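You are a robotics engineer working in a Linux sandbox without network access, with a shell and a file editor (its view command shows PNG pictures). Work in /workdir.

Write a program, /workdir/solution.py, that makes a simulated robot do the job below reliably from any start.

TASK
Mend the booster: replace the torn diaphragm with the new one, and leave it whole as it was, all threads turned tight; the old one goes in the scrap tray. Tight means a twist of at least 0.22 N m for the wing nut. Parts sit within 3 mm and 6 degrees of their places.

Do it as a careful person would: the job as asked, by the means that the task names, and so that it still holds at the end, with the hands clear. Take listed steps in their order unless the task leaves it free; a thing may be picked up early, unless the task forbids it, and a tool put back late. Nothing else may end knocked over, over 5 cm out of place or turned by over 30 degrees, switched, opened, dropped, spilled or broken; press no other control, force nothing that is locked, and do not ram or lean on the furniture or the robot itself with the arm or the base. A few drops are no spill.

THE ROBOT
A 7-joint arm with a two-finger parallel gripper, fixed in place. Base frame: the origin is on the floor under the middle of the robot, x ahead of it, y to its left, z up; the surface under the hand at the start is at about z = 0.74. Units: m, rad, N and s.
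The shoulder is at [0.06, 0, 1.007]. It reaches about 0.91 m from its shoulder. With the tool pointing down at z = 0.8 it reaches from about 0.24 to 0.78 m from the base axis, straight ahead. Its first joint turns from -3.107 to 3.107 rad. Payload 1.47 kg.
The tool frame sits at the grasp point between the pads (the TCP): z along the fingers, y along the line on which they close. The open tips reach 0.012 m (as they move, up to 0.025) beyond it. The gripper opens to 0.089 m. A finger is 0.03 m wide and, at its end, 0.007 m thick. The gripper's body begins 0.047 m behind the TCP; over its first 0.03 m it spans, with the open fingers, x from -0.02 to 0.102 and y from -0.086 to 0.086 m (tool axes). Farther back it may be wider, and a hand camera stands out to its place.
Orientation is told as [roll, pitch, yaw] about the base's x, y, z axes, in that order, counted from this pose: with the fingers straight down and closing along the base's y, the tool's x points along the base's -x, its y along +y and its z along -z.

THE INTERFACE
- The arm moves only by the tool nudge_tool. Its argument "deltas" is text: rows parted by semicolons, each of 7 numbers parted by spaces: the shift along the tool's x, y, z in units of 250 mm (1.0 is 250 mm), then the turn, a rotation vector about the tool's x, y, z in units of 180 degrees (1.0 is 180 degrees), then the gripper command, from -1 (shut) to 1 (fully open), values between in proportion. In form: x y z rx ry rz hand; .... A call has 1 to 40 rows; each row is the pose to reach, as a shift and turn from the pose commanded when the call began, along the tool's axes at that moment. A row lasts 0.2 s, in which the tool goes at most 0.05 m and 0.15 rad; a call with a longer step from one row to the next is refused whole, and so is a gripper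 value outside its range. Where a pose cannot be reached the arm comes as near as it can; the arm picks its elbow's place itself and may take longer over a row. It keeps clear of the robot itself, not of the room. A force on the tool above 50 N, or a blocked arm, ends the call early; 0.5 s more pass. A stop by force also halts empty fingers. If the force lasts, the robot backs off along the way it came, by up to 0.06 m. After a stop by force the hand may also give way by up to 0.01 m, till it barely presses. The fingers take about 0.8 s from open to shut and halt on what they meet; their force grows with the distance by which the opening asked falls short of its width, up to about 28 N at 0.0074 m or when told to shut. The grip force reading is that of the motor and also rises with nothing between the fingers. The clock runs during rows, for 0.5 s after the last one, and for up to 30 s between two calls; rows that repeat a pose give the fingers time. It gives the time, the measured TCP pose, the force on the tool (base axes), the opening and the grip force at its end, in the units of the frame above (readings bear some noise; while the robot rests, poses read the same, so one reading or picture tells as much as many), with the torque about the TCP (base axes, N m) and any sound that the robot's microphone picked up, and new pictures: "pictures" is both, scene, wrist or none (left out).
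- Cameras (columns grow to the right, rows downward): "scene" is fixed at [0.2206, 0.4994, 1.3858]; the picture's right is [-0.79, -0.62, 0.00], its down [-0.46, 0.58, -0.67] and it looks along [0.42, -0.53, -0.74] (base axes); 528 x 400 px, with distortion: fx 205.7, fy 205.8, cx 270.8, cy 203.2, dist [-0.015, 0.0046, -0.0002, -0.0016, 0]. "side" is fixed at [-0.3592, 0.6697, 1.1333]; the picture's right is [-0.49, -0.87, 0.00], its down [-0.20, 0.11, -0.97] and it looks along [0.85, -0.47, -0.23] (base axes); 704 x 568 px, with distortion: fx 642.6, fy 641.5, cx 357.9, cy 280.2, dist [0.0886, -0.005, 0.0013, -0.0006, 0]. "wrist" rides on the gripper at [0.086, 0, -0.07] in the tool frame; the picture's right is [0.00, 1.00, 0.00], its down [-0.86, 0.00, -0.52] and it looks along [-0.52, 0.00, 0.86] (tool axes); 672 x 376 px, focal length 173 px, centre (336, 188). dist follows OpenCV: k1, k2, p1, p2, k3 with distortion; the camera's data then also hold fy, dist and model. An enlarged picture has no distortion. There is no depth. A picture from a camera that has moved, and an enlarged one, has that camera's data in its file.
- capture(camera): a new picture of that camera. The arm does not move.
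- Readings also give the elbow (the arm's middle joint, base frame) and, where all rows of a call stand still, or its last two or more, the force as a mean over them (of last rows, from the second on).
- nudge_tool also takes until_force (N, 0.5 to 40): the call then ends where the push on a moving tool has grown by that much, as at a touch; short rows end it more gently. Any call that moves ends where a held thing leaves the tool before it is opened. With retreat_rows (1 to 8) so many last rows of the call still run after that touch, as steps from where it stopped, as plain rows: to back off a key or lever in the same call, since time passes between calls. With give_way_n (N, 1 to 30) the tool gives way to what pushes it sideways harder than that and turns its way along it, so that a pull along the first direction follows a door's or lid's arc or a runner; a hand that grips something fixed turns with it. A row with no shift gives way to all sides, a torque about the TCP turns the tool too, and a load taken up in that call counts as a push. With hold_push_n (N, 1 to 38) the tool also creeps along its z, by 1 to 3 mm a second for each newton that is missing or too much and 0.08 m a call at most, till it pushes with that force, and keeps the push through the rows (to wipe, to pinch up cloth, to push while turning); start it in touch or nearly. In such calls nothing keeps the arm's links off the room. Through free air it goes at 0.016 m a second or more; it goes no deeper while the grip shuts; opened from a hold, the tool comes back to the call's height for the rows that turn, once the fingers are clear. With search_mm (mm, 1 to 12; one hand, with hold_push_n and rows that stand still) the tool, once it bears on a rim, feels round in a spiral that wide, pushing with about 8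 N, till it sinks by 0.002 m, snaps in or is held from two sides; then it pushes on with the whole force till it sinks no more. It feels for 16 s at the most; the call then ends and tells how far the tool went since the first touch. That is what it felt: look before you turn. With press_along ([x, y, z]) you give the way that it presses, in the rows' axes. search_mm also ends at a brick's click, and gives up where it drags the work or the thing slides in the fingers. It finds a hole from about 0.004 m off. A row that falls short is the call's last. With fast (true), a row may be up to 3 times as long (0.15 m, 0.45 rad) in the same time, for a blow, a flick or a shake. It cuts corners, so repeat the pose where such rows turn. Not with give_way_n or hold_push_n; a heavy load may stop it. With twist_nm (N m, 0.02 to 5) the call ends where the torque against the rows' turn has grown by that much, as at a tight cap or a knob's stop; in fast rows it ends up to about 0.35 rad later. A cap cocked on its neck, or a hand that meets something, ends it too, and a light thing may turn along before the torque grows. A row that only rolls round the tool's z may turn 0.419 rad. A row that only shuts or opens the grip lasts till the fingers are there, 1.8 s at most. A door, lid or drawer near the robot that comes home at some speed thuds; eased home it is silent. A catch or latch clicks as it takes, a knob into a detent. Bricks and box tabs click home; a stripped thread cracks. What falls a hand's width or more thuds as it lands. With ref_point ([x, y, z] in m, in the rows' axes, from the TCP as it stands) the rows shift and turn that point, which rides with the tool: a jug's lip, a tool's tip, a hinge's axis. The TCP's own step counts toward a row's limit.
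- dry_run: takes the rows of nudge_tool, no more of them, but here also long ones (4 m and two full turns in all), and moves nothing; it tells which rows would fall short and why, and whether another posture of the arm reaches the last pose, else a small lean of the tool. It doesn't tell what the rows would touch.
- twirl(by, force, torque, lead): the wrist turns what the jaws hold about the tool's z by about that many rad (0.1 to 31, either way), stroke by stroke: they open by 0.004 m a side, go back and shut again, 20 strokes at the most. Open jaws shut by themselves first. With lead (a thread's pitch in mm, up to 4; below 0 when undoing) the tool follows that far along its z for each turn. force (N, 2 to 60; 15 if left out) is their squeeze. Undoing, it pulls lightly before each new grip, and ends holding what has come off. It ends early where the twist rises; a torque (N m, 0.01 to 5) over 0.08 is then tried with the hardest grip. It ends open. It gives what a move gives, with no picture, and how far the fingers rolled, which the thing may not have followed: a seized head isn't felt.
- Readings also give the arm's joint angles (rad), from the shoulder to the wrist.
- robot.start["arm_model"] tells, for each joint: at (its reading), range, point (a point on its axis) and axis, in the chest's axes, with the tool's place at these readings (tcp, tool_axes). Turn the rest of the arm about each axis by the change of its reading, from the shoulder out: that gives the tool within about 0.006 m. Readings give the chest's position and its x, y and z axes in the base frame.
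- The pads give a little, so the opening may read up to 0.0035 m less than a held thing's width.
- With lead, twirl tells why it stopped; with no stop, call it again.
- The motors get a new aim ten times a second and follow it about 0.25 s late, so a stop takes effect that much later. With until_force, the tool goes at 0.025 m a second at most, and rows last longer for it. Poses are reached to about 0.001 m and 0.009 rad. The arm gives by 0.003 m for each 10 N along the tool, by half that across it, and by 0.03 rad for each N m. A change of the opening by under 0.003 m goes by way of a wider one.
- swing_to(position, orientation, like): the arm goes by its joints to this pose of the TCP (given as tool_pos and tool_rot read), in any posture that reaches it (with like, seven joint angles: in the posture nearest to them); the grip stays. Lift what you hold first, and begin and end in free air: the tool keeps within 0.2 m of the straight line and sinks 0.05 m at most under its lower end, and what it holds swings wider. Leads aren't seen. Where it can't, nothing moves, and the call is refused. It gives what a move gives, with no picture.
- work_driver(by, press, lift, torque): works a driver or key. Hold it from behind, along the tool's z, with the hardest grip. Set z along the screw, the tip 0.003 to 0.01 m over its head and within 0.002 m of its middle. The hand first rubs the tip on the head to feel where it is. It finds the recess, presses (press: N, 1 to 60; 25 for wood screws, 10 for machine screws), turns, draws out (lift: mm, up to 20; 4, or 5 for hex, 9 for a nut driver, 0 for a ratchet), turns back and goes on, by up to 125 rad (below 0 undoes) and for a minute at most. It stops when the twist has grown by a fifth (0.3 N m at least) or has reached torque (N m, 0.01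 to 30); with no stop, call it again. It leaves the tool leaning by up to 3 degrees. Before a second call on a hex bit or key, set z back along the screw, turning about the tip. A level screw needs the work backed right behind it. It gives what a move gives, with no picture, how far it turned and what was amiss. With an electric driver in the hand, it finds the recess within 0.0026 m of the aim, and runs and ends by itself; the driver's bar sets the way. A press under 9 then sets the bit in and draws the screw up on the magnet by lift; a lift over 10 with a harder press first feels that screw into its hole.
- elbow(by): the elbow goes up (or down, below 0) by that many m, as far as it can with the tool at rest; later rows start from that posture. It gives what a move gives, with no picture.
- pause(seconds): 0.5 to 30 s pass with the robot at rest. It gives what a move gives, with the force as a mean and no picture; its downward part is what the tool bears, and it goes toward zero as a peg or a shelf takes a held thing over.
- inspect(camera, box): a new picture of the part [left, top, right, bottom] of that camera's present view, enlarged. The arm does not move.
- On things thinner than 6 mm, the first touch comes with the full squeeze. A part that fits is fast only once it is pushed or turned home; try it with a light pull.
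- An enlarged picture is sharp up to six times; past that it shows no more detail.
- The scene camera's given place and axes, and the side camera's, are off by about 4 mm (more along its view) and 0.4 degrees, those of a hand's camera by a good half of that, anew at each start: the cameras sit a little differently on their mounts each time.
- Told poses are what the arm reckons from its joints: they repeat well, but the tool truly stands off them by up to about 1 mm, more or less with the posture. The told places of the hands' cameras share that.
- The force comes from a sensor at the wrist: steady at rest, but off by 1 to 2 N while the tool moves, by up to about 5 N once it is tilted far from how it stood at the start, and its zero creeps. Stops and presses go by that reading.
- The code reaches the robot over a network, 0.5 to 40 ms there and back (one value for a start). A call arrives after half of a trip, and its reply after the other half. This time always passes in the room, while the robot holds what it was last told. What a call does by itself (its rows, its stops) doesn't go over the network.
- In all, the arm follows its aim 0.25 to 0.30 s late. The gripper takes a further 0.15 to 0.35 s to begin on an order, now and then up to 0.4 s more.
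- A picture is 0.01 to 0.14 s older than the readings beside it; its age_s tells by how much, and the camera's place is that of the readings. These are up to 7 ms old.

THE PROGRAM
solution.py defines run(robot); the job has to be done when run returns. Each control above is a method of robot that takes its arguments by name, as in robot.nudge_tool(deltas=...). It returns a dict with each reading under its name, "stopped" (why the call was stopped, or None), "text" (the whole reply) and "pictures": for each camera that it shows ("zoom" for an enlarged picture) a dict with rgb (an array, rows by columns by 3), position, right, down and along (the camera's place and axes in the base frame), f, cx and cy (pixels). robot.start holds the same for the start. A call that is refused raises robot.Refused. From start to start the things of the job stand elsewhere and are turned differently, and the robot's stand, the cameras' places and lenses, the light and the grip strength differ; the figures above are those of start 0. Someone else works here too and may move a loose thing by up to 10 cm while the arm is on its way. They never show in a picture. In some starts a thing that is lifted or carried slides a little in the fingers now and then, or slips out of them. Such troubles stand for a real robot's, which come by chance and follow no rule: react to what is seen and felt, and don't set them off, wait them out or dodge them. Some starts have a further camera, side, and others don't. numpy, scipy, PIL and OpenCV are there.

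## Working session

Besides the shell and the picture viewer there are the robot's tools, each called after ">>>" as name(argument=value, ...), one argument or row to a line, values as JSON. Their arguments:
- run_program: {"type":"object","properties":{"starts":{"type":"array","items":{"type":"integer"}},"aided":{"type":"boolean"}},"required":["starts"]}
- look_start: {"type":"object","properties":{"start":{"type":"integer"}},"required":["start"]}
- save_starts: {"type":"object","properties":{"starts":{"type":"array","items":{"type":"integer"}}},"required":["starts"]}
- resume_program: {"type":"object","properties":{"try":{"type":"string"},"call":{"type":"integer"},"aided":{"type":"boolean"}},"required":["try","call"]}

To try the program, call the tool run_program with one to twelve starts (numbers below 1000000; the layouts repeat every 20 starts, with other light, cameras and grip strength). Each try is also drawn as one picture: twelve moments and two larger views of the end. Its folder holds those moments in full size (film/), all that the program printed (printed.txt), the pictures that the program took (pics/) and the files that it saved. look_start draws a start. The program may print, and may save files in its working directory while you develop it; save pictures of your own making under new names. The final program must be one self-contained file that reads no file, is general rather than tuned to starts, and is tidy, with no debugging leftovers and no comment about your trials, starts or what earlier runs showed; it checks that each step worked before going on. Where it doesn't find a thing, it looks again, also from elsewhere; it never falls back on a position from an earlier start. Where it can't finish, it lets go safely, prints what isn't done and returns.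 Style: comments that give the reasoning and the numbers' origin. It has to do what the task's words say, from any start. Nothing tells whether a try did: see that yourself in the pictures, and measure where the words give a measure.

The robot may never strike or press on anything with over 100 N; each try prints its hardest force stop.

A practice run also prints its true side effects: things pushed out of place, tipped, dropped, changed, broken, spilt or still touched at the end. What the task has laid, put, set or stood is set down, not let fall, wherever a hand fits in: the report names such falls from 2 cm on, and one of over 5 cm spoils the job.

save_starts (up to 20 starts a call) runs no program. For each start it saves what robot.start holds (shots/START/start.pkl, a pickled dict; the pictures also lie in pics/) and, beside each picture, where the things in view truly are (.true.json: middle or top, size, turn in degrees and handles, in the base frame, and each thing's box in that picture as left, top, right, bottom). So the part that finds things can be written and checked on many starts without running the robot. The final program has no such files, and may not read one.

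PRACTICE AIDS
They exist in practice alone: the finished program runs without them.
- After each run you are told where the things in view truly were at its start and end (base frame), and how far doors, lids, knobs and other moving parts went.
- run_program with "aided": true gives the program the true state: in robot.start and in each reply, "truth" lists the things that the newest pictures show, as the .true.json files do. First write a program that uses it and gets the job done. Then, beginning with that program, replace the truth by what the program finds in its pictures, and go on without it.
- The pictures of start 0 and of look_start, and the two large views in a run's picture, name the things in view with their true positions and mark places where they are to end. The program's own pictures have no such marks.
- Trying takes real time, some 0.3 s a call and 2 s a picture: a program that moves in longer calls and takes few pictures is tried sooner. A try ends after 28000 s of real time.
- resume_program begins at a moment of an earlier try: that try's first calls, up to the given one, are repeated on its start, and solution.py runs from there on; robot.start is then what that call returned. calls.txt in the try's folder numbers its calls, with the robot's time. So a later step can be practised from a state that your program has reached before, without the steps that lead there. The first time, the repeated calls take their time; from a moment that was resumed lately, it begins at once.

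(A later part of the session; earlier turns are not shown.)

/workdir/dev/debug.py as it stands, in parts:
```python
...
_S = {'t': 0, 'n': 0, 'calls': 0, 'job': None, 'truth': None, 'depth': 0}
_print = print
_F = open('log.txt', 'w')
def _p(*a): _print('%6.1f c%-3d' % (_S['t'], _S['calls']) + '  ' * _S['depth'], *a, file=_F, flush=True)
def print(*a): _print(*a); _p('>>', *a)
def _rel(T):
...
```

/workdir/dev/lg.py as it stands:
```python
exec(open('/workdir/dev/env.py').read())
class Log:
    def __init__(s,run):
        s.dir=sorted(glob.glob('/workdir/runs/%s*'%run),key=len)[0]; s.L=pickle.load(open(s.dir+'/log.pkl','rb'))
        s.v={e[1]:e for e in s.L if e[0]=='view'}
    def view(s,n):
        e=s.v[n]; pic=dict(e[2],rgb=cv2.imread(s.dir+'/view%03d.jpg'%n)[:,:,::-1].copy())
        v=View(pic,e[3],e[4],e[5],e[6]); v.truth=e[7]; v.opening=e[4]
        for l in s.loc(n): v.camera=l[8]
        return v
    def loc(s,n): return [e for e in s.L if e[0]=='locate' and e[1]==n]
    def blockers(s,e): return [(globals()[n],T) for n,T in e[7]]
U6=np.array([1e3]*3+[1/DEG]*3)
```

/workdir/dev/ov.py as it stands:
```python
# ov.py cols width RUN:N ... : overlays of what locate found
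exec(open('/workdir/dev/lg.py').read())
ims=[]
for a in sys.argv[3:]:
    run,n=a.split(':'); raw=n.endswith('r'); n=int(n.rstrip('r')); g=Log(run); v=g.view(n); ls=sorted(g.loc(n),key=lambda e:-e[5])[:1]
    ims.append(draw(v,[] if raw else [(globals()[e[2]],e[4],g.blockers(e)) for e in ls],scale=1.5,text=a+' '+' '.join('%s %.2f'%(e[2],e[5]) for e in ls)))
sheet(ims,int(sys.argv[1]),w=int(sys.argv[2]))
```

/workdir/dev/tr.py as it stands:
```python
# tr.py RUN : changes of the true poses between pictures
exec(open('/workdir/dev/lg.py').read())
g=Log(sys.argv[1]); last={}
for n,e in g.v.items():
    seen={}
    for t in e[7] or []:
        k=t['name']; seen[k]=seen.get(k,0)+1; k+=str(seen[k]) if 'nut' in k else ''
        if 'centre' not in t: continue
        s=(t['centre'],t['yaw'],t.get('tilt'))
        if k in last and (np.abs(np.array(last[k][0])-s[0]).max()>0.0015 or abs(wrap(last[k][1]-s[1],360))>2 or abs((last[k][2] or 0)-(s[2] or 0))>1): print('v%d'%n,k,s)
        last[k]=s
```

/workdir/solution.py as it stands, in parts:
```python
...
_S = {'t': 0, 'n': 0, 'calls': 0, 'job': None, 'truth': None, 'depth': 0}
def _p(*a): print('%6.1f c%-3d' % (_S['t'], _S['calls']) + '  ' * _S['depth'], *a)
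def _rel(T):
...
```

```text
truly, at the end (base frame, m): diaphragm middle [0.434, 0.364, 0.821], turned -165.0 degrees; valve plate middle [0.435, 0.364, 0.837], turned -45.0 degrees; pump head middle [0.435, 0.364, 0.86], turned -45.0 degrees; clamp bar middle [0.435, 0.364, 0.881], turned -45.0 degrees; wing nut middle [0.348, 0.45, 0.751], turned 135.0 degrees; wing nut middle [0.52, 0.277, 0.751], turned -44.0 degrees; torn diaphragm middle [0.607, 0.204, 0.753], turned -90.0 degrees; scrap top [0.612, 0.202, 0.744], turned -45.0 degrees; leaflet middle [0.683, 0.492, 0.873], turned -65.0 degrees; scrap tray middle [0.612, 0.202, 0.752], turned -45.0 degrees
 0.    0.    0.11]
 631.7 c336     best_grasp first wing nut ->  (-122.2 -2.0 27.5 y-0.8 t0.0) w34
 638.6 c341     settle (-122.2 -2.0 54.3 y-0.8 t0.0) ->  (-122.3 -2.3 53.4 y-1.2 t0.0) F[ 0.5 -0.2  0. ] Tz-0.01 w34.5 j7 -1.05
 638.6 c342       locate v64 NUT (-120.2 -0.6 0.0 y-0.9 t0.0) q0.77 moved [ 1.97  1.4   0.    0.    0.   -0.07]
Could not screw on the first wing nut: the first wing nut has been moved
 638.6 c342 let_go 
 641.7 c344 screw_on first wing nut
 641.7 c344   take first wing nut
 641.7 c344     find first wing nut
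 644.4 c347         locate v65 NUT (-122.2 -2.0 0.0 y-0.7 t0.0) q0.73 moved [-1.98 -1.45  0.    0.    0.    0.21]
 644.4 c347     best_grasp first wing nut ->  (-122.2 -2.0 27.5 y-0.7 t0.0) w34
 650.4 c351     settle (-122.2 -2.0 54.3 y-0.7 t0.0) ->  (-121.6 -2.4 53.8 y-0.7 t0.0) F[ 0.5 -0.4 -0.1] Tz-0.01 w34.0 j7 -1.06
 650.4 c352       locate v66 NUT (-120.2 -0.3 0.0 y-0.8 t0.0) q0.79 moved [ 1.91  1.75  0.    0.    0.   -0.12]
Could not screw on the first wing nut: the first wing nut has been moved
 650.4 c352 let_go 
 653.8 c354 screw_on first wing nut
 653.8 c354   take first wing nut
 653.8 c354     find first wing nut
 656.7 c357         locate v67 NUT (-121.8 -1.8 0.0 y0.1 t0.0) q0.73 moved [-1.52 -1.55  0.    0.    0.    0.93]
 656.7 c357     best_grasp first wing nut ->  (-121.8 -1.8 27.5 y0.1 t0.0) w34
 662.4 c361     settle (-121.8 -1.8 54.3 y0.1 t0.0) ->  (-121.5 -1.7 54.1 y0.3 t0.3) F[ 0.3 -0.5  0.1] Tz-0.01 w34.0 j7 -1.07
 662.4 c362       locate v68 NUT (-120.1 -0.4 0.0 y-1.0 t0.0) q0.80 moved [ 1.66  1.39  0.    0.    0.   -1.13]
Could not screw on the first wing nut: the first wing nut has been moved
 662.4 c362 let_go 
 665.8 c364 screw_on first wing nut
 665.8 c364   take first wing nut
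 665.8 c364     find first wing nut
 668.9 c367         locate v69 NUT (-122.3 -1.9 0.0 y-0.7 t0.0) q0.71 moved [-2.16 -1.5   0.    0.    0.    0.29]
 668.9 c367     best_grasp first wing nut ->  (-122.3 -1.9 27.5 y-0.7 t0.0) w34
 674.0 c370     settle (-122.3 -1.9 54.3 y-0.7 t0.0) ->  (-122.0 -2.4 53.7 y-0.8 t0.3) F[ 0.6  0.1 -0.1] Tz-0.01 w34.7 j7 -1.05
 674.0 c371       locate v70 NUT (-120.0 -0.2 0.0 y-1.0 t0.0) q0.79 moved [ 2.25  1.72  0.    0.    0.   -0.3 ]
Could not screw on the first wing nut: the first wing nut has been moved
 674.0 c371 let_go 
Not done: screw on the first wing nut; screw on the second wing nut; tighten the first wing nut; tighten the second wing nut; tighten the first wing nut; stand clear
cpu 33

start 11: the program ran to its end; ended at 946 s after 499 calls; force stops 0; side effects: none; picture: runs/014_start11/film.png
truly, at the start (base frame, m): diaphragm middle [0.243, 0.331, 0.749], turned -17.0 degrees; valve plate middle [0.364, 0.364, 0.837], turned -45.0 degrees; pump head middle [0.364, 0.364, 0.86], turned -45.0 degrees; clamp bar middle [0.364, 0.364, 0.881], turned -45.0 degrees; wing nut middle [0.339, 0.39, 0.897], turned -45.0 degrees; wing nut middle [0.39, 0.339, 0.897], turned -45.0 degrees; torn diaphragm middle [0.364, 0.364, 0.821], turned -45.0 degrees; scrap top [0.541, 0.202, 0.744], turned -45.0 degrees
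truly, at the end (base frame, m): diaphragm middle [0.364, 0.364, 0.821], turned -45.0 degrees; valve plate middle [0.364, 0.365, 0.837], turned -45.0 degrees; pump head middle [0.364, 0.364, 0.86], turned -45.0 degrees; clamp bar middle [0.364, 0.364, 0.881], turned -46.0 degrees; wing nut middle [0.339, 0.39, 0.897], turned 60.0 degrees; wing nut middle [0.39, 0.339, 0.897], turned 93.0 degrees; torn diaphragm middle [0.541, 0.201, 0.753], turned 89.0 degrees; scrap top [0.541, 0.202, 0.744], turned -45.0 degrees; leaflet middle [0.53, 0.491, 0.873], turned -48.0 degrees; scrap tray middle [0.541, 0.202, 0.752], turned -45.0 degrees
4.5 j7 -1.25
 892.9 c457   turn_nut second wing nut -0.0800 ->  (35.6 0.2 173.8 y-20.2 t0.2) F[-0.1  0.4  0.7] Tz0.19 w14.5 j7 -1.19
 894.0 c458   turn_nut second wing nut -0.0800 ->  (35.6 0.2 173.8 y-25.0 t0.1) F[-0.2  0.2  0.5] Tz0.21 w14.5 j7 -1.10
 895.2 c459   turn_nut second wing nut -0.0800 ->  (35.6 0.2 173.8 y-29.5 t0.1) F[-0.2  0.4  0.6] Tz0.26 w14.5 j7 -1.02
 896.4 c460   turn_nut second wing nut -0.0800 ->  (35.6 0.2 173.8 y-33.8 t0.1) F[-0.1  0.6  0.7] Tz0.24 w14.5 j7 -0.95
 897.5 c461   turn_nut second wing nut -0.0800 ->  (35.6 0.2 173.8 y-38.3 t0.1) F[-0.   0.3  0.6] Tz0.24 w14.5 j7 -0.87
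 898.7 c462   turn_nut second wing nut -0.0800 ->  (35.6 0.2 173.8 y-43.2 t0.1) F[-0.1  0.5  0.3] Tz0.20 w14.5 j7 -0.78
 899.9 c463   turn_nut second wing nut -0.0800 ->  (35.6 0.2 173.7 y-47.6 t0.1) F[0.1 0.1 0.4] Tz0.21 w14.5 j7 -0.70
 901.1 c464   turn_nut second wing nut -0.0800 ->  (35.6 0.2 173.7 y-52.1 t0.2) F[0.  0.3 0.4] Tz0.46 w14.5 j7 -0.63
 904.1 c467   mean_twist  -> 0.2475 
 905.3 c468   turn_nut second wing nut -0.0800 ->  (35.5 0.3 173.7 y-56.7 t0.2) F[0.1 0.2 0.5] Tz0.32 w14.5 j7 -0.55
 908.4 c471   mean_twist  -> 0.21500000000000002 
 909.6 c472   turn_nut second wing nut -0.0800 ->  (35.5 0.3 173.7 y-61.1 t0.3) F[0.  0.  0.8] Tz0.52 w14.7 j7 -0.47
 912.7 c475   mean_twist  -> 0.4075 
 915.4 c477 == step 15
 915.4 c477 tighten first wing nut
 918.6 c479     locate v67 NUT (-35.4 0.4 145.4 y-70.1 t0.0) q0.82 moved [-0.13  0.09 -0.56  0.    0.   20.12]
 923.2 c481   settle (-36.0 0.0 198.9 y-70.1 t0.0) ->  (-35.9 -0.2 198.7 y-70.2 t0.1) F[-0.1  0.3  0.3] Tz0.00 w46.0 j7 -0.16
 925.0 c482   glide 0.9125 -> True (-36.1 -0.1 173.0 y-70.2 t0.2) F[-0.3  0.4  0.4] Tz0.00 w45.6 j7 -0.15
 928.1 c485   mean_twist  -> 0.0025 
 929.8 c486   shut_on first wing nut ->  (-36.1 0.1 173.4 y-70.2 t0.1) F[-0.3  0.5  0.3] Tz-0.05 w14.7 j7 -0.15
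 930.6 c487   turn_nut first wing nut -0.2000 ->  (-36.1 0.1 173.3 y-81.5 t0.1) F[-0.3  0.5  0.3] Tz0.02 w14.7 j7 0.05
 931.8 c488   turn_nut first wing nut -0.0800 ->  (-36.1 0.1 173.3 y-86.0 t0.1) F[-0.2  0.6  0.2] Tz-0.13 w14.5 j7 0.13
 933.0 c489   turn_nut first wing nut -0.0800 ->  (-36.1 0.2 173.3 y-89.9 t0.1) F[0.4 0.3 0.8] Tz0.40 w14.5 j7 0.19
 936.0 c492   mean_twist  -> 0.305 
 937.2 c493   turn_nut first wing nut -0.0800 ->  (-36.1 0.2 173.3 y-94.0 t0.1) F[ 0.6 -0.3  1.2] Tz0.70 w15.1 j7 0.27
 940.3 c496   mean_twist  -> 0.5675 
 943.2 c498 == step 16
 943.2 c498 stand_clear 
The booster is mended.
cpu 36

start 12: the program ran to its end; ended at 940 s after 502 calls; force stops 0; side effects: none; picture: runs/014_start12/film.png
truly, at the start (base frame, m): diaphragm middle [0.405, 0.365, 0.749], turned -54.0 degrees; valve plate middle [0.541, 0.4, 0.837], turned -45.0 degrees; pump head middle [0.541, 0.4, 0.86], turned -45.0 degrees; clamp bar middle [0.541, 0.4, 0.881], turned -45.0 degrees; wing nut middle [0.515, 0.425, 0.897], turned -45.0 degrees; wing nut middle [0.566, 0.374, 0.897], turned -45.0 degrees; torn diaphragm middle [0.541, 0.4, 0.821], turned -45.0 degrees; scrap top [0.718, 0.237, 0.744], turned -45.0 degrees
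truly, at the end (base frame, m): diaphragm middle [0.541, 0.399, 0.821], turned -45.0 degrees; valve plate middle [0.541, 0.4, 0.837], turned -45.0 degrees; pump head middle [0.541, 0.399, 0.86], turned -45.0 degrees; clamp bar middle [0.541, 0.4, 0.881], turned -45.0 degrees; wing nut middle [0.515, 0.425, 0.897], turned 51.0 degrees; wing nut middle [0.566, 0.374, 0.897], turned 71.0 degrees; torn diaphragm middle [0.718, 0.236, 0.753], turned 0.0 degrees; scrap top [0.718, 0.237, 0.744], turned -45.0 degrees; scrap tray middle [0.718, 0.237, 0.752], turned -45.0 degrees
873.2 c446   turn_nut second wing nut -0.0800 ->  (35.7 0.3 173.4 y-46.7 t0.4) F[-0.6 -0.6 -0.3] Tz0.29 w14.4 j7 -1.33
 876.2 c449   mean_twist  -> 0.21999999999999997 
 877.3 c450   turn_nut second wing nut -0.0800 ->  (35.7 0.3 173.4 y-51.1 t0.3) F[-0.6 -0.6 -0.5] Tz0.33 w14.4 j7 -1.26
 880.3 c453   mean_twist  -> 0.185 
 881.4 c454   turn_nut second wing nut -0.0800 ->  (35.7 0.3 173.4 y-55.6 t0.4) F[-0.4 -0.8 -0.3] Tz0.30 w14.4 j7 -1.18
 884.5 c457   mean_twist  -> 0.23249999999999998 
 885.6 c458   turn_nut second wing nut -0.0800 ->  (35.9 0.3 173.4 y-60.1 t0.3) F[-0.  -0.8 -0.2] Tz0.42 w14.4 j7 -1.11
 888.6 c461   mean_twist  -> 0.28750000000000003 
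 889.7 c462   turn_nut second wing nut -0.0800 ->  (35.9 0.3 173.4 y-64.8 t0.3) F[-0.4 -0.6 -0.2] Tz0.34 w14.4 j7 -1.03
 892.7 c465   mean_twist  -> 0.2725 
 893.8 c466   turn_nut second wing nut -0.0800 ->  (35.9 0.3 173.4 y-69.3 t0.3) F[-0.6 -1.1 -0.4] Tz0.50 w14.7 j7 -0.95
 896.8 c469   mean_twist  -> 0.33 
 897.9 c470   turn_nut second wing nut -0.0800 ->  (35.9 0.3 173.4 y-73.6 t0.4) F[-0.2 -0.9 -0.2] Tz0.36 w14.7 j7 -0.88
 901.0 c473   mean_twist  -> 0.3125 
 902.1 c474   turn_nut second wing nut -0.0800 ->  (35.9 0.4 173.4 y-78.3 t0.3) F[-0.4 -0.8 -0.1] Tz0.41 w14.7 j7 -0.80
 905.1 c477   mean_twist  -> 0.32749999999999996 
 906.2 c478   turn_nut second wing nut -0.0800 ->  (35.9 0.4 173.4 y-82.9 t0.3) F[-0.5 -0.9 -0. ] Tz0.53 w14.7 j7 -0.72
 909.2 c481   mean_twist  -> 0.3775 
 911.6 c483 == step 15
 911.6 c483 tighten first wing nut
 914.7 c485     locate v63 NUT (-36.9 0.1 146.1 y-83.4 t0.0) q0.83 moved [-0.3   0.96  1.8   0.    0.   20.06]
 922.1 c488   settle (-36.0 0.0 199.6 y-83.4 t0.0) ->  (-35.9 -0.0 199.5 y-83.5 t0.2) F[-0.5 -0.7 -0.8] Tz0.01 w45.6 j7 -0.59
 923.8 c489   glide 0.9128 -> True (-36.0 0.0 173.3 y-83.4 t0.1) F[-0.6 -0.5 -0.4] Tz0.00 w45.6 j7 -0.61
 926.8 c492   mean_twist  -> 0.0 
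 928.5 c493   shut_on first wing nut ->  (-36.0 0.0 173.5 y-83.5 t0.1) F[-0.7 -0.3 -0.4] Tz-0.04 w14.7 j7 -0.61
 929.3 c494   turn_nut first wing nut -0.2000 ->  (-36.0 -0.1 173.5 y-94.5 t0.2) F[-0.4 -0.7 -0.3] Tz0.05 w14.7 j7 -0.43
 930.4 c495   turn_nut first wing nut -0.0800 ->  (-36.0 -0.3 173.5 y-99.5 t0.2) F[-0.8 -0.4 -0.6] Tz-0.01 w14.4 j7 -0.34
 931.5 c496   turn_nut first wing nut -0.0800 ->  (-35.9 -0.2 173.5 y-103.1 t0.2) F[-0.1 -1.  -0.1] Tz0.34 w14.4 j7 -0.28
 934.5 c499   mean_twist  -> 0.35750000000000004 
 937.3 c501 == step 16
 937.3 c501 stand_clear 
The booster is mended.
cpu 34

start 13: the program ran to its end; ended at 345 s after 154 calls; force stops 0; side effects: dp head is still touched; picture: runs/014_start13/film.png
truly, at the start (base frame, m): diaphragm middle [0.677, -0.102, 0.749], turned -157.0 degrees; valve plate middle [0.665, 0.0, 0.837], turned -90.0 degrees; pump head middle [0.665, 0.0, 0.86], turned -90.0 degrees; clamp bar middle [0.665, 0.0, 0.881], turned -90.0 degrees; wing nut middle [0.665, 0.036, 0.897], turned -90.0 degrees; wing nut middle [0.665, -0.036, 0.897], turned -90.0 degrees; torn diaphragm middle [0.665, 0.0, 0.821], turned -90.0 degrees; scrap top [0.675, -0.24, 0.744], turned -90.0 degrees
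truly, at the end (base frame, m): diaphragm middle [0.677, -0.102, 0.749], turned -157.0 degrees; valve plate middle [0.665, 0.0, 0.837], turned -90.0 degrees; pump head middle [0.665, 0.0, 0.939], turned -90.0 degrees; clamp bar middle [0.565, -0.1, 0.745], turned 90.0 degrees; wing nut middle [0.565, 0.06, 0.751], turned 90.0 degrees; wing nut middle [0.665, 0.12, 0.751], turned 90.0 degrees; torn diaphragm middle [0.665, 0.0, 0.821], turned -90.0 degrees; scrap top [0.675, -0.24, 0.744], turned -90.0 degrees; leaflet middle [0.852, 0.073, 0.873], turned -92.0 degrees; scrap tray middle [0.675, -0.24, 0.752], turned -90.0 degrees
nd clamp bar
 322.5 c138       locate v21 BAR (99.9 -100.1 0.0 y179.9 t0.0) q0.91 moved [ 0.1   0.05  0.    0.    0.   -0.12]
 322.5 c138 == step 4
 322.5 c138 take_off pump head
 322.5 c139   take pump head
 322.5 c139     find pump head
 329.0 c142         locate v23 HEAD (-0.6 0.2 104.0 y0.2 t0.0) q0.70 moved [-0.63  0.21  0.    0.    0.    0.15]
 329.0 c142     best_grasp pump head ->  (-0.6 0.2 152.8 y0.2 t0.0) w48
 333.3 c145     settle (-0.6 0.2 168.6 y0.2 t0.0) ->  (-0.5 -0.2 168.3 y0.0 t0.1) F[-0.1 -0.1 -0.1] Tz-0.02 w48.0 j7 -1.61
 333.3 c146       locate v24 HEAD (-0.4 -0.1 104.0 y0.2 t0.0) q0.73 moved [ 0.22 -0.27  0.    0.    0.    0.01]
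 335.0 c147     glide 0.8926 -> True (-1.0 -0.0 152.2 y0.0 t0.1) F[ 0.  -0.1  0. ] Tz-0.01 w48.0 j7 -1.61
 336.7 c148     shut_on pump head ->  (-1.1 -0.1 152.4 y0.0 t0.1) F[ 0.  -0.2  0.1] Tz-0.01 w27.9 j7 -1.61
 339.9 c149     glide 0.9551 -> True (-0.9 -0.3 215.5 y0.0 t0.1) F[ 0.1 -0.2 -1. ] Tz-0.02 w27.9 j7 -1.60
 339.9 c149   park pump head
Could not take off the pump head: there is no free place for the pump head
 339.9 c149 let_go 
 341.4 c150   glide 0.9713 -> True (-1.1 -0.1 231.0 y0.0 t0.1) F[ 0.2 -0.4 -1. ] Tz-0.01 w27.9 j7 -1.60
 341.4 c150   park pump head
Could not take off the pump head: there is no free place for the pump head
 341.4 c150 let_go 
 342.3 c151   glide 0.9713 -> True (-1.1 -0.0 231.2 y0.0 t0.1) F[ 0.  -0.1 -0.8] Tz-0.02 w27.9 j7 -1.60
 342.3 c151   park pump head
Could not take off the pump head: there is no free place for the pump head
 342.3 c151 let_go 
 343.3 c152   glide 0.9713 -> True (-1.1 -0.1 231.1 y0.0 t0.1) F[ 0.  -0.1 -0.8] Tz-0.01 w27.9 j7 -1.60
 343.3 c152   park pump head
Could not take off the pump head: there is no free place for the pump head
 343.3 c152 let_go 
 344.2 c153   glide 0.9713 -> True (-1.2 -0.1 231.1 y0.0 t0.1) F[-0.  -0.2 -0.8] Tz-0.02 w27.9 j7 -1.60
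 344.2 c153   park pump head
Could not take off the pump head: there is no free place for the pump head
 344.2 c153 let_go 
 345.2 c154   glide 0.9713 -> True (-1.1 -0.1 231.1 y0.0 t0.1) F[-0.  -0.1 -0.8] Tz-0.02 w27.9 j7 -1.60
 345.2 c154   park pump head
Not done: take off the pump head; take off the valve plate; put the torn diaphragm in the tray; put on the new diaphragm; put on the valve plate; put on the pump head; put on the clamp bar; screw on the first wing nut; screw on the second wing nut; tighten the first wing nut; tighten the second wing nut; tighten the first wing nut; stand clear
cpu 15

start 14: the program ran to its end; ended at 978 s after 508 calls; force stops 0; side effects: none; picture: runs/014_start14/film.png
truly, at the start (base frame, m): diaphragm middle [0.356, 0.287, 0.749], turned 29.0 degrees; valve plate middle [0.47, 0.329, 0.837], turned -45.0 degrees; pump head middle [0.47, 0.329, 0.86], turned -45.0 degrees; clamp bar middle [0.47, 0.329, 0.881], turned -45.0 degrees; wing nut middle [0.445, 0.354, 0.897], turned -45.0 degrees; wing nut middle [0.496, 0.303, 0.897], turned -45.0 degrees; torn diaphragm middle [0.47, 0.329, 0.821], turned -45.0 degrees; scrap top [0.647, 0.166, 0.744], turned -45.0 degrees; leaflet middle [0.561, 0.535, 0.873], turned -36.0 degrees
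truly, at the end (base frame, m): diaphragm middle [0.471, 0.329, 0.821], turned -166.0 degrees; valve plate middle [0.471, 0.329, 0.837], turned 135.0 degrees; pump head middle [0.47, 0.328, 0.86], turned -45.0 degrees; clamp bar middle [0.47, 0.328, 0.881], turned -45.0 degrees; wing nut middle [0.445, 0.354, 0.897], turned 48.0 degrees; wing nut middle [0.496, 0.303, 0.897], turned 81.0 degrees; torn diaphragm middle [0.648, 0.167, 0.753], turned 0.0 degrees; scrap top [0.647, 0.166, 0.744], turned -45.0 degrees; leaflet middle [0.561, 0.535, 0.873], turned -36.0 degrees; scrap tray middle [0.647, 0.166, 0.752], turned -45.0 degrees
nut second wing nut -0.0800 ->  (36.1 -0.1 174.4 y-36.4 t0.3) F[-0.4 -1.1  0.3] Tz0.18 w14.4 j7 -1.11
 910.3 c457   turn_nut second wing nut -0.0800 ->  (36.1 -0.1 174.4 y-41.1 t0.3) F[-0.5 -0.4  0.2] Tz0.21 w14.4 j7 -1.03
 911.5 c458   turn_nut second wing nut -0.0800 ->  (36.0 -0.2 174.4 y-45.7 t0.4) F[-1.6 -0.2  0.4] Tz0.16 w14.4 j7 -0.95
 912.7 c459   turn_nut second wing nut -0.0800 ->  (36.1 -0.2 174.4 y-50.1 t0.5) F[-3.4 -0.3  0.6] Tz0.32 w14.4 j7 -0.88
 915.8 c462   mean_twist  -> 0.2525 
 916.9 c463   turn_nut second wing nut -0.0800 ->  (36.0 -0.2 174.4 y-54.7 t0.3) F[-3.7 -0.3  0.9] Tz0.31 w14.4 j7 -0.80
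 920.0 c466   mean_twist  -> 0.20500000000000002 
 921.2 c467   turn_nut second wing nut -0.0800 ->  (36.0 -0.2 174.3 y-59.1 t0.4) F[-3.8 -0.5  0.6] Tz0.30 w14.4 j7 -0.72
 924.3 c470   mean_twist  -> 0.27 
 925.5 c471   turn_nut second wing nut -0.0800 ->  (36.0 -0.2 174.3 y-63.8 t0.3) F[-3.8 -0.4  0.6] Tz0.45 w14.4 j7 -0.65
 928.6 c474   mean_twist  -> 0.3025 
 929.8 c475   turn_nut second wing nut -0.0800 ->  (35.9 -0.1 174.3 y-68.1 t0.6) F[-4.5 -0.4  0.7] Tz0.37 w14.4 j7 -0.57
 932.8 c478   mean_twist  -> 0.2875 
 934.0 c479   turn_nut second wing nut -0.0800 ->  (35.9 -0.1 174.3 y-72.7 t0.5) F[-4.3 -0.3  0.9] Tz0.46 w14.8 j7 -0.49
 937.1 c482   mean_twist  -> 0.36500000000000005 
 940.7 c484 == step 15
 940.7 c484 tighten first wing nut
 946.9 c487     locate v67 NUT (-37.2 -0.0 145.2 y-82.6 t0.0) q0.82 moved [ 0.22 -1.13 -1.33  0.    0.   20.12]
 954.5 c490   settle (-36.0 0.0 198.7 y-82.6 t0.0) ->  (-35.7 -0.4 199.5 y-82.3 t0.2) F[-0.4  0.   0.2] Tz-0.01 w46.1 j7 -0.17
 956.2 c491   glide 0.9126 -> True (-35.3 -0.7 173.2 y-82.3 t0.2) F[-0.5  0.1  0.2] Tz-0.01 w46.1 j7 -0.16
 959.3 c494   mean_twist  -> -0.01 
 961.1 c495   shut_on first wing nut ->  (-36.3 -0.8 173.3 y-82.3 t0.1) F[-1.5  0.7  0.2] Tz-0.04 w14.8 j7 -0.16
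 961.9 c496   turn_nut first wing nut -0.2000 ->  (-36.4 -0.7 173.2 y-94.1 t0.1) F[-2.9  0.9  0.2] Tz0.02 w14.8 j7 0.04
 963.1 c497   turn_nut first wing nut -0.0800 ->  (-36.5 -0.6 173.2 y-98.7 t0.2) F[-1.2  0.8  0.3] Tz-0.01 w14.4 j7 0.11
 964.2 c498   turn_nut first wing nut -0.0800 ->  (-36.4 -0.5 173.2 y-102.4 t0.2) F[-0.4  0.   0.6] Tz0.35 w14.4 j7 0.17
 967.3 c501   mean_twist  -> 0.31 
 968.5 c502   turn_nut first wing nut -0.0800 ->  (-36.4 -0.4 173.2 y-106.5 t0.1) F[ 0.1 -0.4  0.8] Tz0.70 w15.1 j7 0.23
 971.6 c505   mean_twist  -> 0.51 
 974.4 c507 == step 16
 974.4 c507 stand_clear 
The booster is mended.
cpu 35

start 15: the program ran to its end; ended at 918 s after 477 calls; force stops 0; side effects: none; picture: runs/014_start15/film.png
truly, at the start (base frame, m): diaphragm middle [0.575, 0.428, 0.749], turned 105.0 degrees; valve plate middle [0.435, 0.435, 0.837], turned -45.0 degrees; pump head middle [0.435, 0.435, 0.86], turned -45.0 degrees; clamp bar middle [0.435, 0.435, 0.881], turned -45.0 degrees; wing nut middle [0.409, 0.46, 0.897], turned -45.0 degrees; wing nut middle [0.46, 0.41, 0.897], turned -45.0 degrees; torn diaphragm middle [0.435, 0.435, 0.821], turned -45.0 degrees; scrap top [0.612, 0.272, 0.744], turned -45.0 degrees
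truly, at the end (base frame, m): diaphragm middle [0.435, 0.435, 0.821], turned 76.0 degrees; valve plate middle [0.435, 0.435, 0.837], turned -45.0 degrees; pump head middle [0.435, 0.435, 0.86], turned -45.0 degrees; clamp bar middle [0.435, 0.435, 0.881], turned -45.0 degrees; wing nut middle [0.409, 0.46, 0.897], turned 66.0 degrees; wing nut middle [0.46, 0.41, 0.897], turned 88.0 degrees; torn diaphragm middle [0.612, 0.272, 0.753], turned 180.0 degrees; scrap top [0.612, 0.272, 0.744], turned -45.0 degrees; scrap tray middle [0.612, 0.272, 0.752], turned -45.0 degrees
-0.0800 ->  (36.5 -0.0 174.6 y-20.3 t0.1) F[0.3 0.2 0.2] Tz0.17 w14.3 j7 -1.26
 863.1 c433   turn_nut second wing nut -0.0800 ->  (36.5 -0.0 174.6 y-24.9 t0.1) F[0.2 0.  0.2] Tz0.22 w14.3 j7 -1.19
 864.3 c434   turn_nut second wing nut -0.0800 ->  (36.5 -0.0 174.6 y-29.4 t0.2) F[0.1 0.1 0.2] Tz0.18 w14.3 j7 -1.11
 865.4 c435   turn_nut second wing nut -0.0800 ->  (36.5 -0.0 174.6 y-34.0 t0.3) F[0.  0.2 0.3] Tz0.16 w14.3 j7 -1.03
 866.6 c436   turn_nut second wing nut -0.0800 ->  (36.4 -0.1 174.6 y-38.4 t0.2) F[ 0.1 -0.   0.2] Tz0.19 w14.3 j7 -0.96
 867.7 c437   turn_nut second wing nut -0.0800 ->  (36.4 -0.1 174.6 y-43.2 t0.3) F[ 0.4 -0.3  0.1] Tz0.33 w14.3 j7 -0.88
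 870.8 c440   mean_twist  -> 0.2325 
 872.0 c441   turn_nut second wing nut -0.0800 ->  (36.4 -0.1 174.6 y-47.6 t0.3) F[-0.1  0.2  0.2] Tz0.21 w14.3 j7 -0.81
 873.1 c442   turn_nut second wing nut -0.0800 ->  (36.2 -0.1 174.6 y-52.2 t0.3) F[-0.1  0.3  0.2] Tz0.31 w14.3 j7 -0.72
 876.2 c445   mean_twist  -> 0.1775 
 877.3 c446   turn_nut second wing nut -0.0800 ->  (36.2 -0.1 174.6 y-56.8 t0.4) F[ 0.4 -0.1  0.3] Tz0.38 w14.3 j7 -0.65
 880.4 c449   mean_twist  -> 0.23750000000000002 
 881.6 c450   turn_nut second wing nut -0.0800 ->  (36.1 0.1 174.5 y-61.2 t0.2) F[0.5 0.  0.4] Tz0.46 w14.8 j7 -0.57
 884.6 c453   mean_twist  -> 0.315 
 885.8 c454   turn_nut second wing nut -0.0800 ->  (36.0 0.1 174.6 y-65.9 t0.3) F[0.2 0.4 0.4] Tz0.47 w14.8 j7 -0.49
 888.9 c457   mean_twist  -> 0.3475 
 891.7 c459 == step 15
 891.7 c459 tighten first wing nut
 894.8 c461     locate v63 NUT (-34.7 0.1 144.5 y-68.2 t0.0) q0.76 moved [-0.1   1.1  -1.51  0.    0.   19.62]
 899.4 c463   settle (-36.0 -0.0 198.0 y-68.2 t0.0) ->  (-35.8 0.0 198.4 y-68.0 t0.1) F[ 0.   0.1 -0.1] Tz0.00 w46.3 j7 -0.33
 901.1 c464   glide 0.9119 -> True (-35.7 0.3 172.5 y-68.0 t0.1) F[0.  0.3 0.1] Tz0.00 w46.3 j7 -0.33
 904.2 c467   mean_twist  -> 0.0 
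 906.0 c468   shut_on first wing nut ->  (-36.1 0.2 172.4 y-68.0 t0.1) F[-0.7  0.3  0. ] Tz0.03 w14.8 j7 -0.33
 906.7 c469   turn_nut first wing nut -0.2000 ->  (-36.1 0.2 172.4 y-79.6 t0.2) F[-0.7  0.2  0. ] Tz-0.05 w14.8 j7 -0.14
 907.9 c470   turn_nut first wing nut -0.0800 ->  (-36.0 0.1 172.4 y-84.2 t0.2) F[-0.4  0.3  0.2] Tz-0.08 w14.3 j7 -0.06
 909.0 c471   turn_nut first wing nut -0.0800 ->  (-36.1 0.2 172.4 y-87.8 t0.1) F[ 0.2 -0.3  0.4] Tz0.46 w14.8 j7 0.00
 912.1 c474   mean_twist  -> 0.37750000000000006 
 914.6 c476 == step 16
 914.6 c476 stand_clear 
The booster is mended.
cpu 35
```

```bash
cd /workdir
python3 - <<'E'
p='/workdir/dev/debug.py'; s=open(p).read()
s=s.replace("def _p(*a): print('%6.1f c%-3d' % (_S['t'], _S['calls']) + '  ' * _S['depth'], *a)",
"""_print = print
_F = open('log.txt', 'w')
def _p(*a): _print('%6.1f c%-3d' % (_S['t'], _S['calls']) + '  ' * _S['depth'], *a, file=_F, flush=True)
def print(*a): _print(*a); _p('>>', *a)""")
open(p,'w').write(s)
E
for s in 2 4 5 6 7 8 9 11 12 13 14 15; do echo "=== $s"; grep -n "Could not\|!!" runs/014_start$s/printed.txt | cut -c1-170 | head -8; done
```

```text
=== 2
155: 398.8 c192         !! ['stopped in row 11: the held thing left the tool; the commanded pose is now the measured one']
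156:Could not put the torn diaphragm in the tray: the part slipped out of the fingers
205:Could not put on the new diaphragm: the new diaphragm did not go in
228:Could not put on the new diaphragm: the new diaphragm did not go in
251:Could not put on the new diaphragm: the new diaphragm did not go in
274:Could not put on the new diaphragm: the new diaphragm did not go in
297:Could not put on the new diaphragm: the new diaphragm did not go in
=== 4
78:Could not take off the second wing nut: the second wing nut is caught
=== 5
190:Could not put on the valve plate: the valve plate has been moved
210: 506.9 c262         !! ['the tool went since the first touch: [0.0025, 0.0017, -0.0088]', 'stopped in row 25: it sank and bears again, or is held from two sides; the 
213: 516.2 c264         !! ['the tool went since the first touch: [-0.0004, -0.0007, -0.0007]', 'stopped in row 30: it sank and bears again, or is held from two sides; th
218:Could not put on the valve plate: the valve plate did not go in
222: 521.1 c268       !! ['stopped in row 3: the held thing left the tool; the commanded pose is now the measured one']
223:Could not put on the valve plate: the part slipped out of the fingers
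229:Could not put on the valve plate: the valve plate is nowhere to be seen
236:Could not put on the valve plate: the valve plate is nowhere to be seen
=== 6
227:Could not put on the clamp bar: the clamp bar has been moved
=== 7
47:Could not take off the first wing nut: the first wing nut is caught
275: 643.4 c333         !! ['the tool went since the first touch: [-0.0002, -0.0004, -0.0005]', 'stopped in row 30: it sank and bears again, or is held from two sides; th
=== 8
167:Could not put on the new diaphragm: the new diaphragm has been moved
=== 9
172:Could not put on the new diaphragm: the new diaphragm has been moved
241:Could not put on the clamp bar: the clamp bar has been moved
268:Could not screw on the first wing nut: the first wing nut has been moved
277:Could not screw on the first wing nut: the first wing nut has been moved
286:Could not screw on the first wing nut: the first wing nut has been moved
295:Could not screw on the first wing nut: the first wing nut has been moved
304:Could not screw on the first wing nut: the first wing nut has been moved
=== 11
197:Could not put on the valve plate: the valve plate has been moved
=== 12
=== 13
115:Could not take off the pump head: there is no free place for the pump head
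119:Could not take off the pump head: there is no free place for the pump head
123:Could not take off the pump head: there is no free place for the pump head
127:Could not take off the pump head: there is no free place for the pump head
131:Could not take off the pump head: there is no free place for the pump head
=== 14
188:Could not put on the valve plate: the valve plate has been moved
245: 585.9 c294         !! ['the tool went since the first touch: [-0.0008, -0.0016, -0.0041]', 'stopped in row 30: it sank and bears again, or is held from two sides; th
=== 15
```

```bash
cd /workdir; n=$(grep -n "scrap torn" runs/014_start2/printed.txt | head -1 | cut -d: -f1); sed -n "$n,$((n+28))p" runs/014_start2/printed.txt | cut -c1-170; python3 dev/tr.py 014_start2 | grep torn
```

```text
 384.9 c183 scrap torn diaphragm
 384.9 c183   take torn diaphragm
 384.9 c183     find torn diaphragm
 388.4 c185         locate v32 OLD_DIAPHRAGM (0.4 -0.0 72.0 y0.0 t0.0) q0.63 moved [ 0.37 -0.02  0.    0.    0.    0.04]
 388.4 c185     best_grasp torn diaphragm ->  (0.4 -0.0 103.3 y0.0 t0.0) w72
 392.5 c188     settle (0.4 -0.0 120.3 y0.0 t0.0) ->  (0.3 -0.2 119.8 y-0.0 t0.1) F[-0.1  0.3  0. ] Tz0.00 w71.6 j7 -1.33
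 392.5 c189       locate v33 OLD_DIAPHRAGM (0.4 0.3 72.0 y-2.9 t0.0) q0.59 moved [-0.    0.28  0.    0.    0.   -2.96]
 394.0 c190     glide 0.8439 -> True (1.0 0.2 102.8 y-0.0 t0.1) F[-0.4  0.2  0.2] Tz0.00 w71.6 j7 -1.31
 396.2 c191     shut_on torn diaphragm ->  (1.0 0.3 102.9 y-0.1 t0.1) F[-0.4  0.1  0.1] Tz0.00 w52.0 j7 -1.31
 398.8 c192         !! ['stopped in row 11: the held thing left the tool; the commanded pose is now the measured one']
Could not put the torn diaphragm in the tray: the part slipped out of the fingers
 398.8 c192 let_go 
 401.7 c194 scrap torn diaphragm
 401.7 c194   take torn diaphragm
 401.7 c194     find torn diaphragm
 401.7 c195         locate v34 OLD_DIAPHRAGM (19.4 10.5 0.0 y59.4 t0.0) q0.50 moved [-1.14 -0.51  0.    0.    0.   -0.58]
 408.7 c198         locate v35 OLD_DIAPHRAGM (54.6 29.6 0.0 y94.1 t0.0) q0.20 moved [  0.12  -6.95   0.     0.     0.   -12.82]
 416.2 c202         locate v36 OLD_DIAPHRAGM (1.9 274.2 0.0 y18.9 t0.0) q0.33 moved [  5.39   7.79   0.     0.     0.   -28.47]
 420.6 c205         locate v37 OLD_DIAPHRAGM (27.9 13.5 0.0 y-6.0 t0.0) q0.51 moved [-3.29  1.8   0.    0.    0.   -6.05]
 420.6 c205         locate v37 OLD_DIAPHRAGM (15.5 19.5 0.0 y52.1 t0.0) q0.50 moved [-3.45 -1.83  0.    0.    0.   -7.89]
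 427.6 c208         locate v38 OLD_DIAPHRAGM (-206.4 -112.2 0.0 y28.7 t0.0) q0.87 moved [ 0.69  0.68  0.    0.    0.   -1.3 ]
 427.6 c208         locate v38 OLD_DIAPHRAGM (-27.5 -0.1 0.0 y60.5 t0.0) q0.53 moved [ 1.73 -3.28  0.    0.    0.    0.5 ]
 427.6 c208         locate v38 OLD_DIAPHRAGM (-193.9 -100.5 0.0 y63.7 t0.0) q0.54 moved [  0.19   2.96   0.     0.     0.   -11.35]
 434.7 c211         locate v39 OLD_DIAPHRAGM (-205.7 -111.7 0.0 y29.1 t0.0) q0.88 moved [0.89 0.01 0.   0.   0.   0.4 ]
 434.7 c211     best_grasp torn diaphragm ->  (-205.7 -111.7 31.3 y-0.9 t0.0) w72
 438.5 c214     settle (-205.7 -111.7 48.3 y-0.9 t0.0) ->  (-205.7 -111.5 48.2 y-0.7 t0.2) F[-0.3  0.3  0. ] Tz-0.01 w72.0 j7 -0.60
 438.5 c215       locate v40 OLD_DIAPHRAGM (-205.5 -111.9 0.0 y29.6 t0.0) q0.89 moved [ 0.08 -0.18  0.    0.    0.    0.45]
 440.0 c216     glide 0.7719 -> True (-205.4 -111.5 31.9 y-0.7 t0.2) F[-0.4  0.3  0.2] Tz0.00 w72.0 j7 -0.58
 441.7 c217     shut_on torn diaphragm ->  (-205.5 -111.6 32.1 y-0.7 t0.2) F[-0.5  0.3  0.5] Tz0.00 w51.1 j7 -0.58
```

```bash
cd /workdir; ls; wc -l src/*.py dev/*.py; cat dev/build.sh
```

```text
dev
pics
runs
shots
solution.py
src
start0
v
   179 src/a_geometry.py
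    97 src/b_models.py
   207 src/c_vision.py
   142 src/d_arm.py
   327 src/e_bench.py
   381 src/f_job.py
    97 dev/debug.py
    15 dev/e1.py
    16 dev/e2.py
    25 dev/e3.py
    36 dev/e4.py
    25 dev/e5.py
    30 dev/e6.py
    24 dev/e7.py
    31 dev/e8.py
    32 dev/env.py
    13 dev/lg.py
    75 dev/lib0.py
     6 dev/m1.py
     8 dev/m2.py
    50 dev/m3.py
     9 dev/m4.py
    41 dev/m5.py
    57 dev/m6.py
     9 dev/m7.py
     9 dev/m8.py
    10 dev/mos.py
    27 dev/ortho_starts.py
     7 dev/ov.py
    17 dev/par.py
    19 dev/resume.py
    10 dev/t1.py
    16 dev/t2.py
    23 dev/t3.py
    11 dev/tr.py
    13 dev/viz.py
    36 dev/x1.py
  2130 total
#!/bin/bash
# build.sh [final]
cd /workdir
python3 - "$@" <<'PY'
import glob,sys
s='\n\n\n'.join(open(f).read().strip('\n') for f in sorted(glob.glob('src/*.py')))+'\n'
if 'final' not in sys.argv: s+=open('dev/debug.py').read()
for a in sys.argv[1:]:
    if a.endswith('.py'): s+=open(a).read()
open('solution.py','w').write(s); compile(s,'solution.py','exec'); print(len(s.split('\n')),'lines')
PY
```

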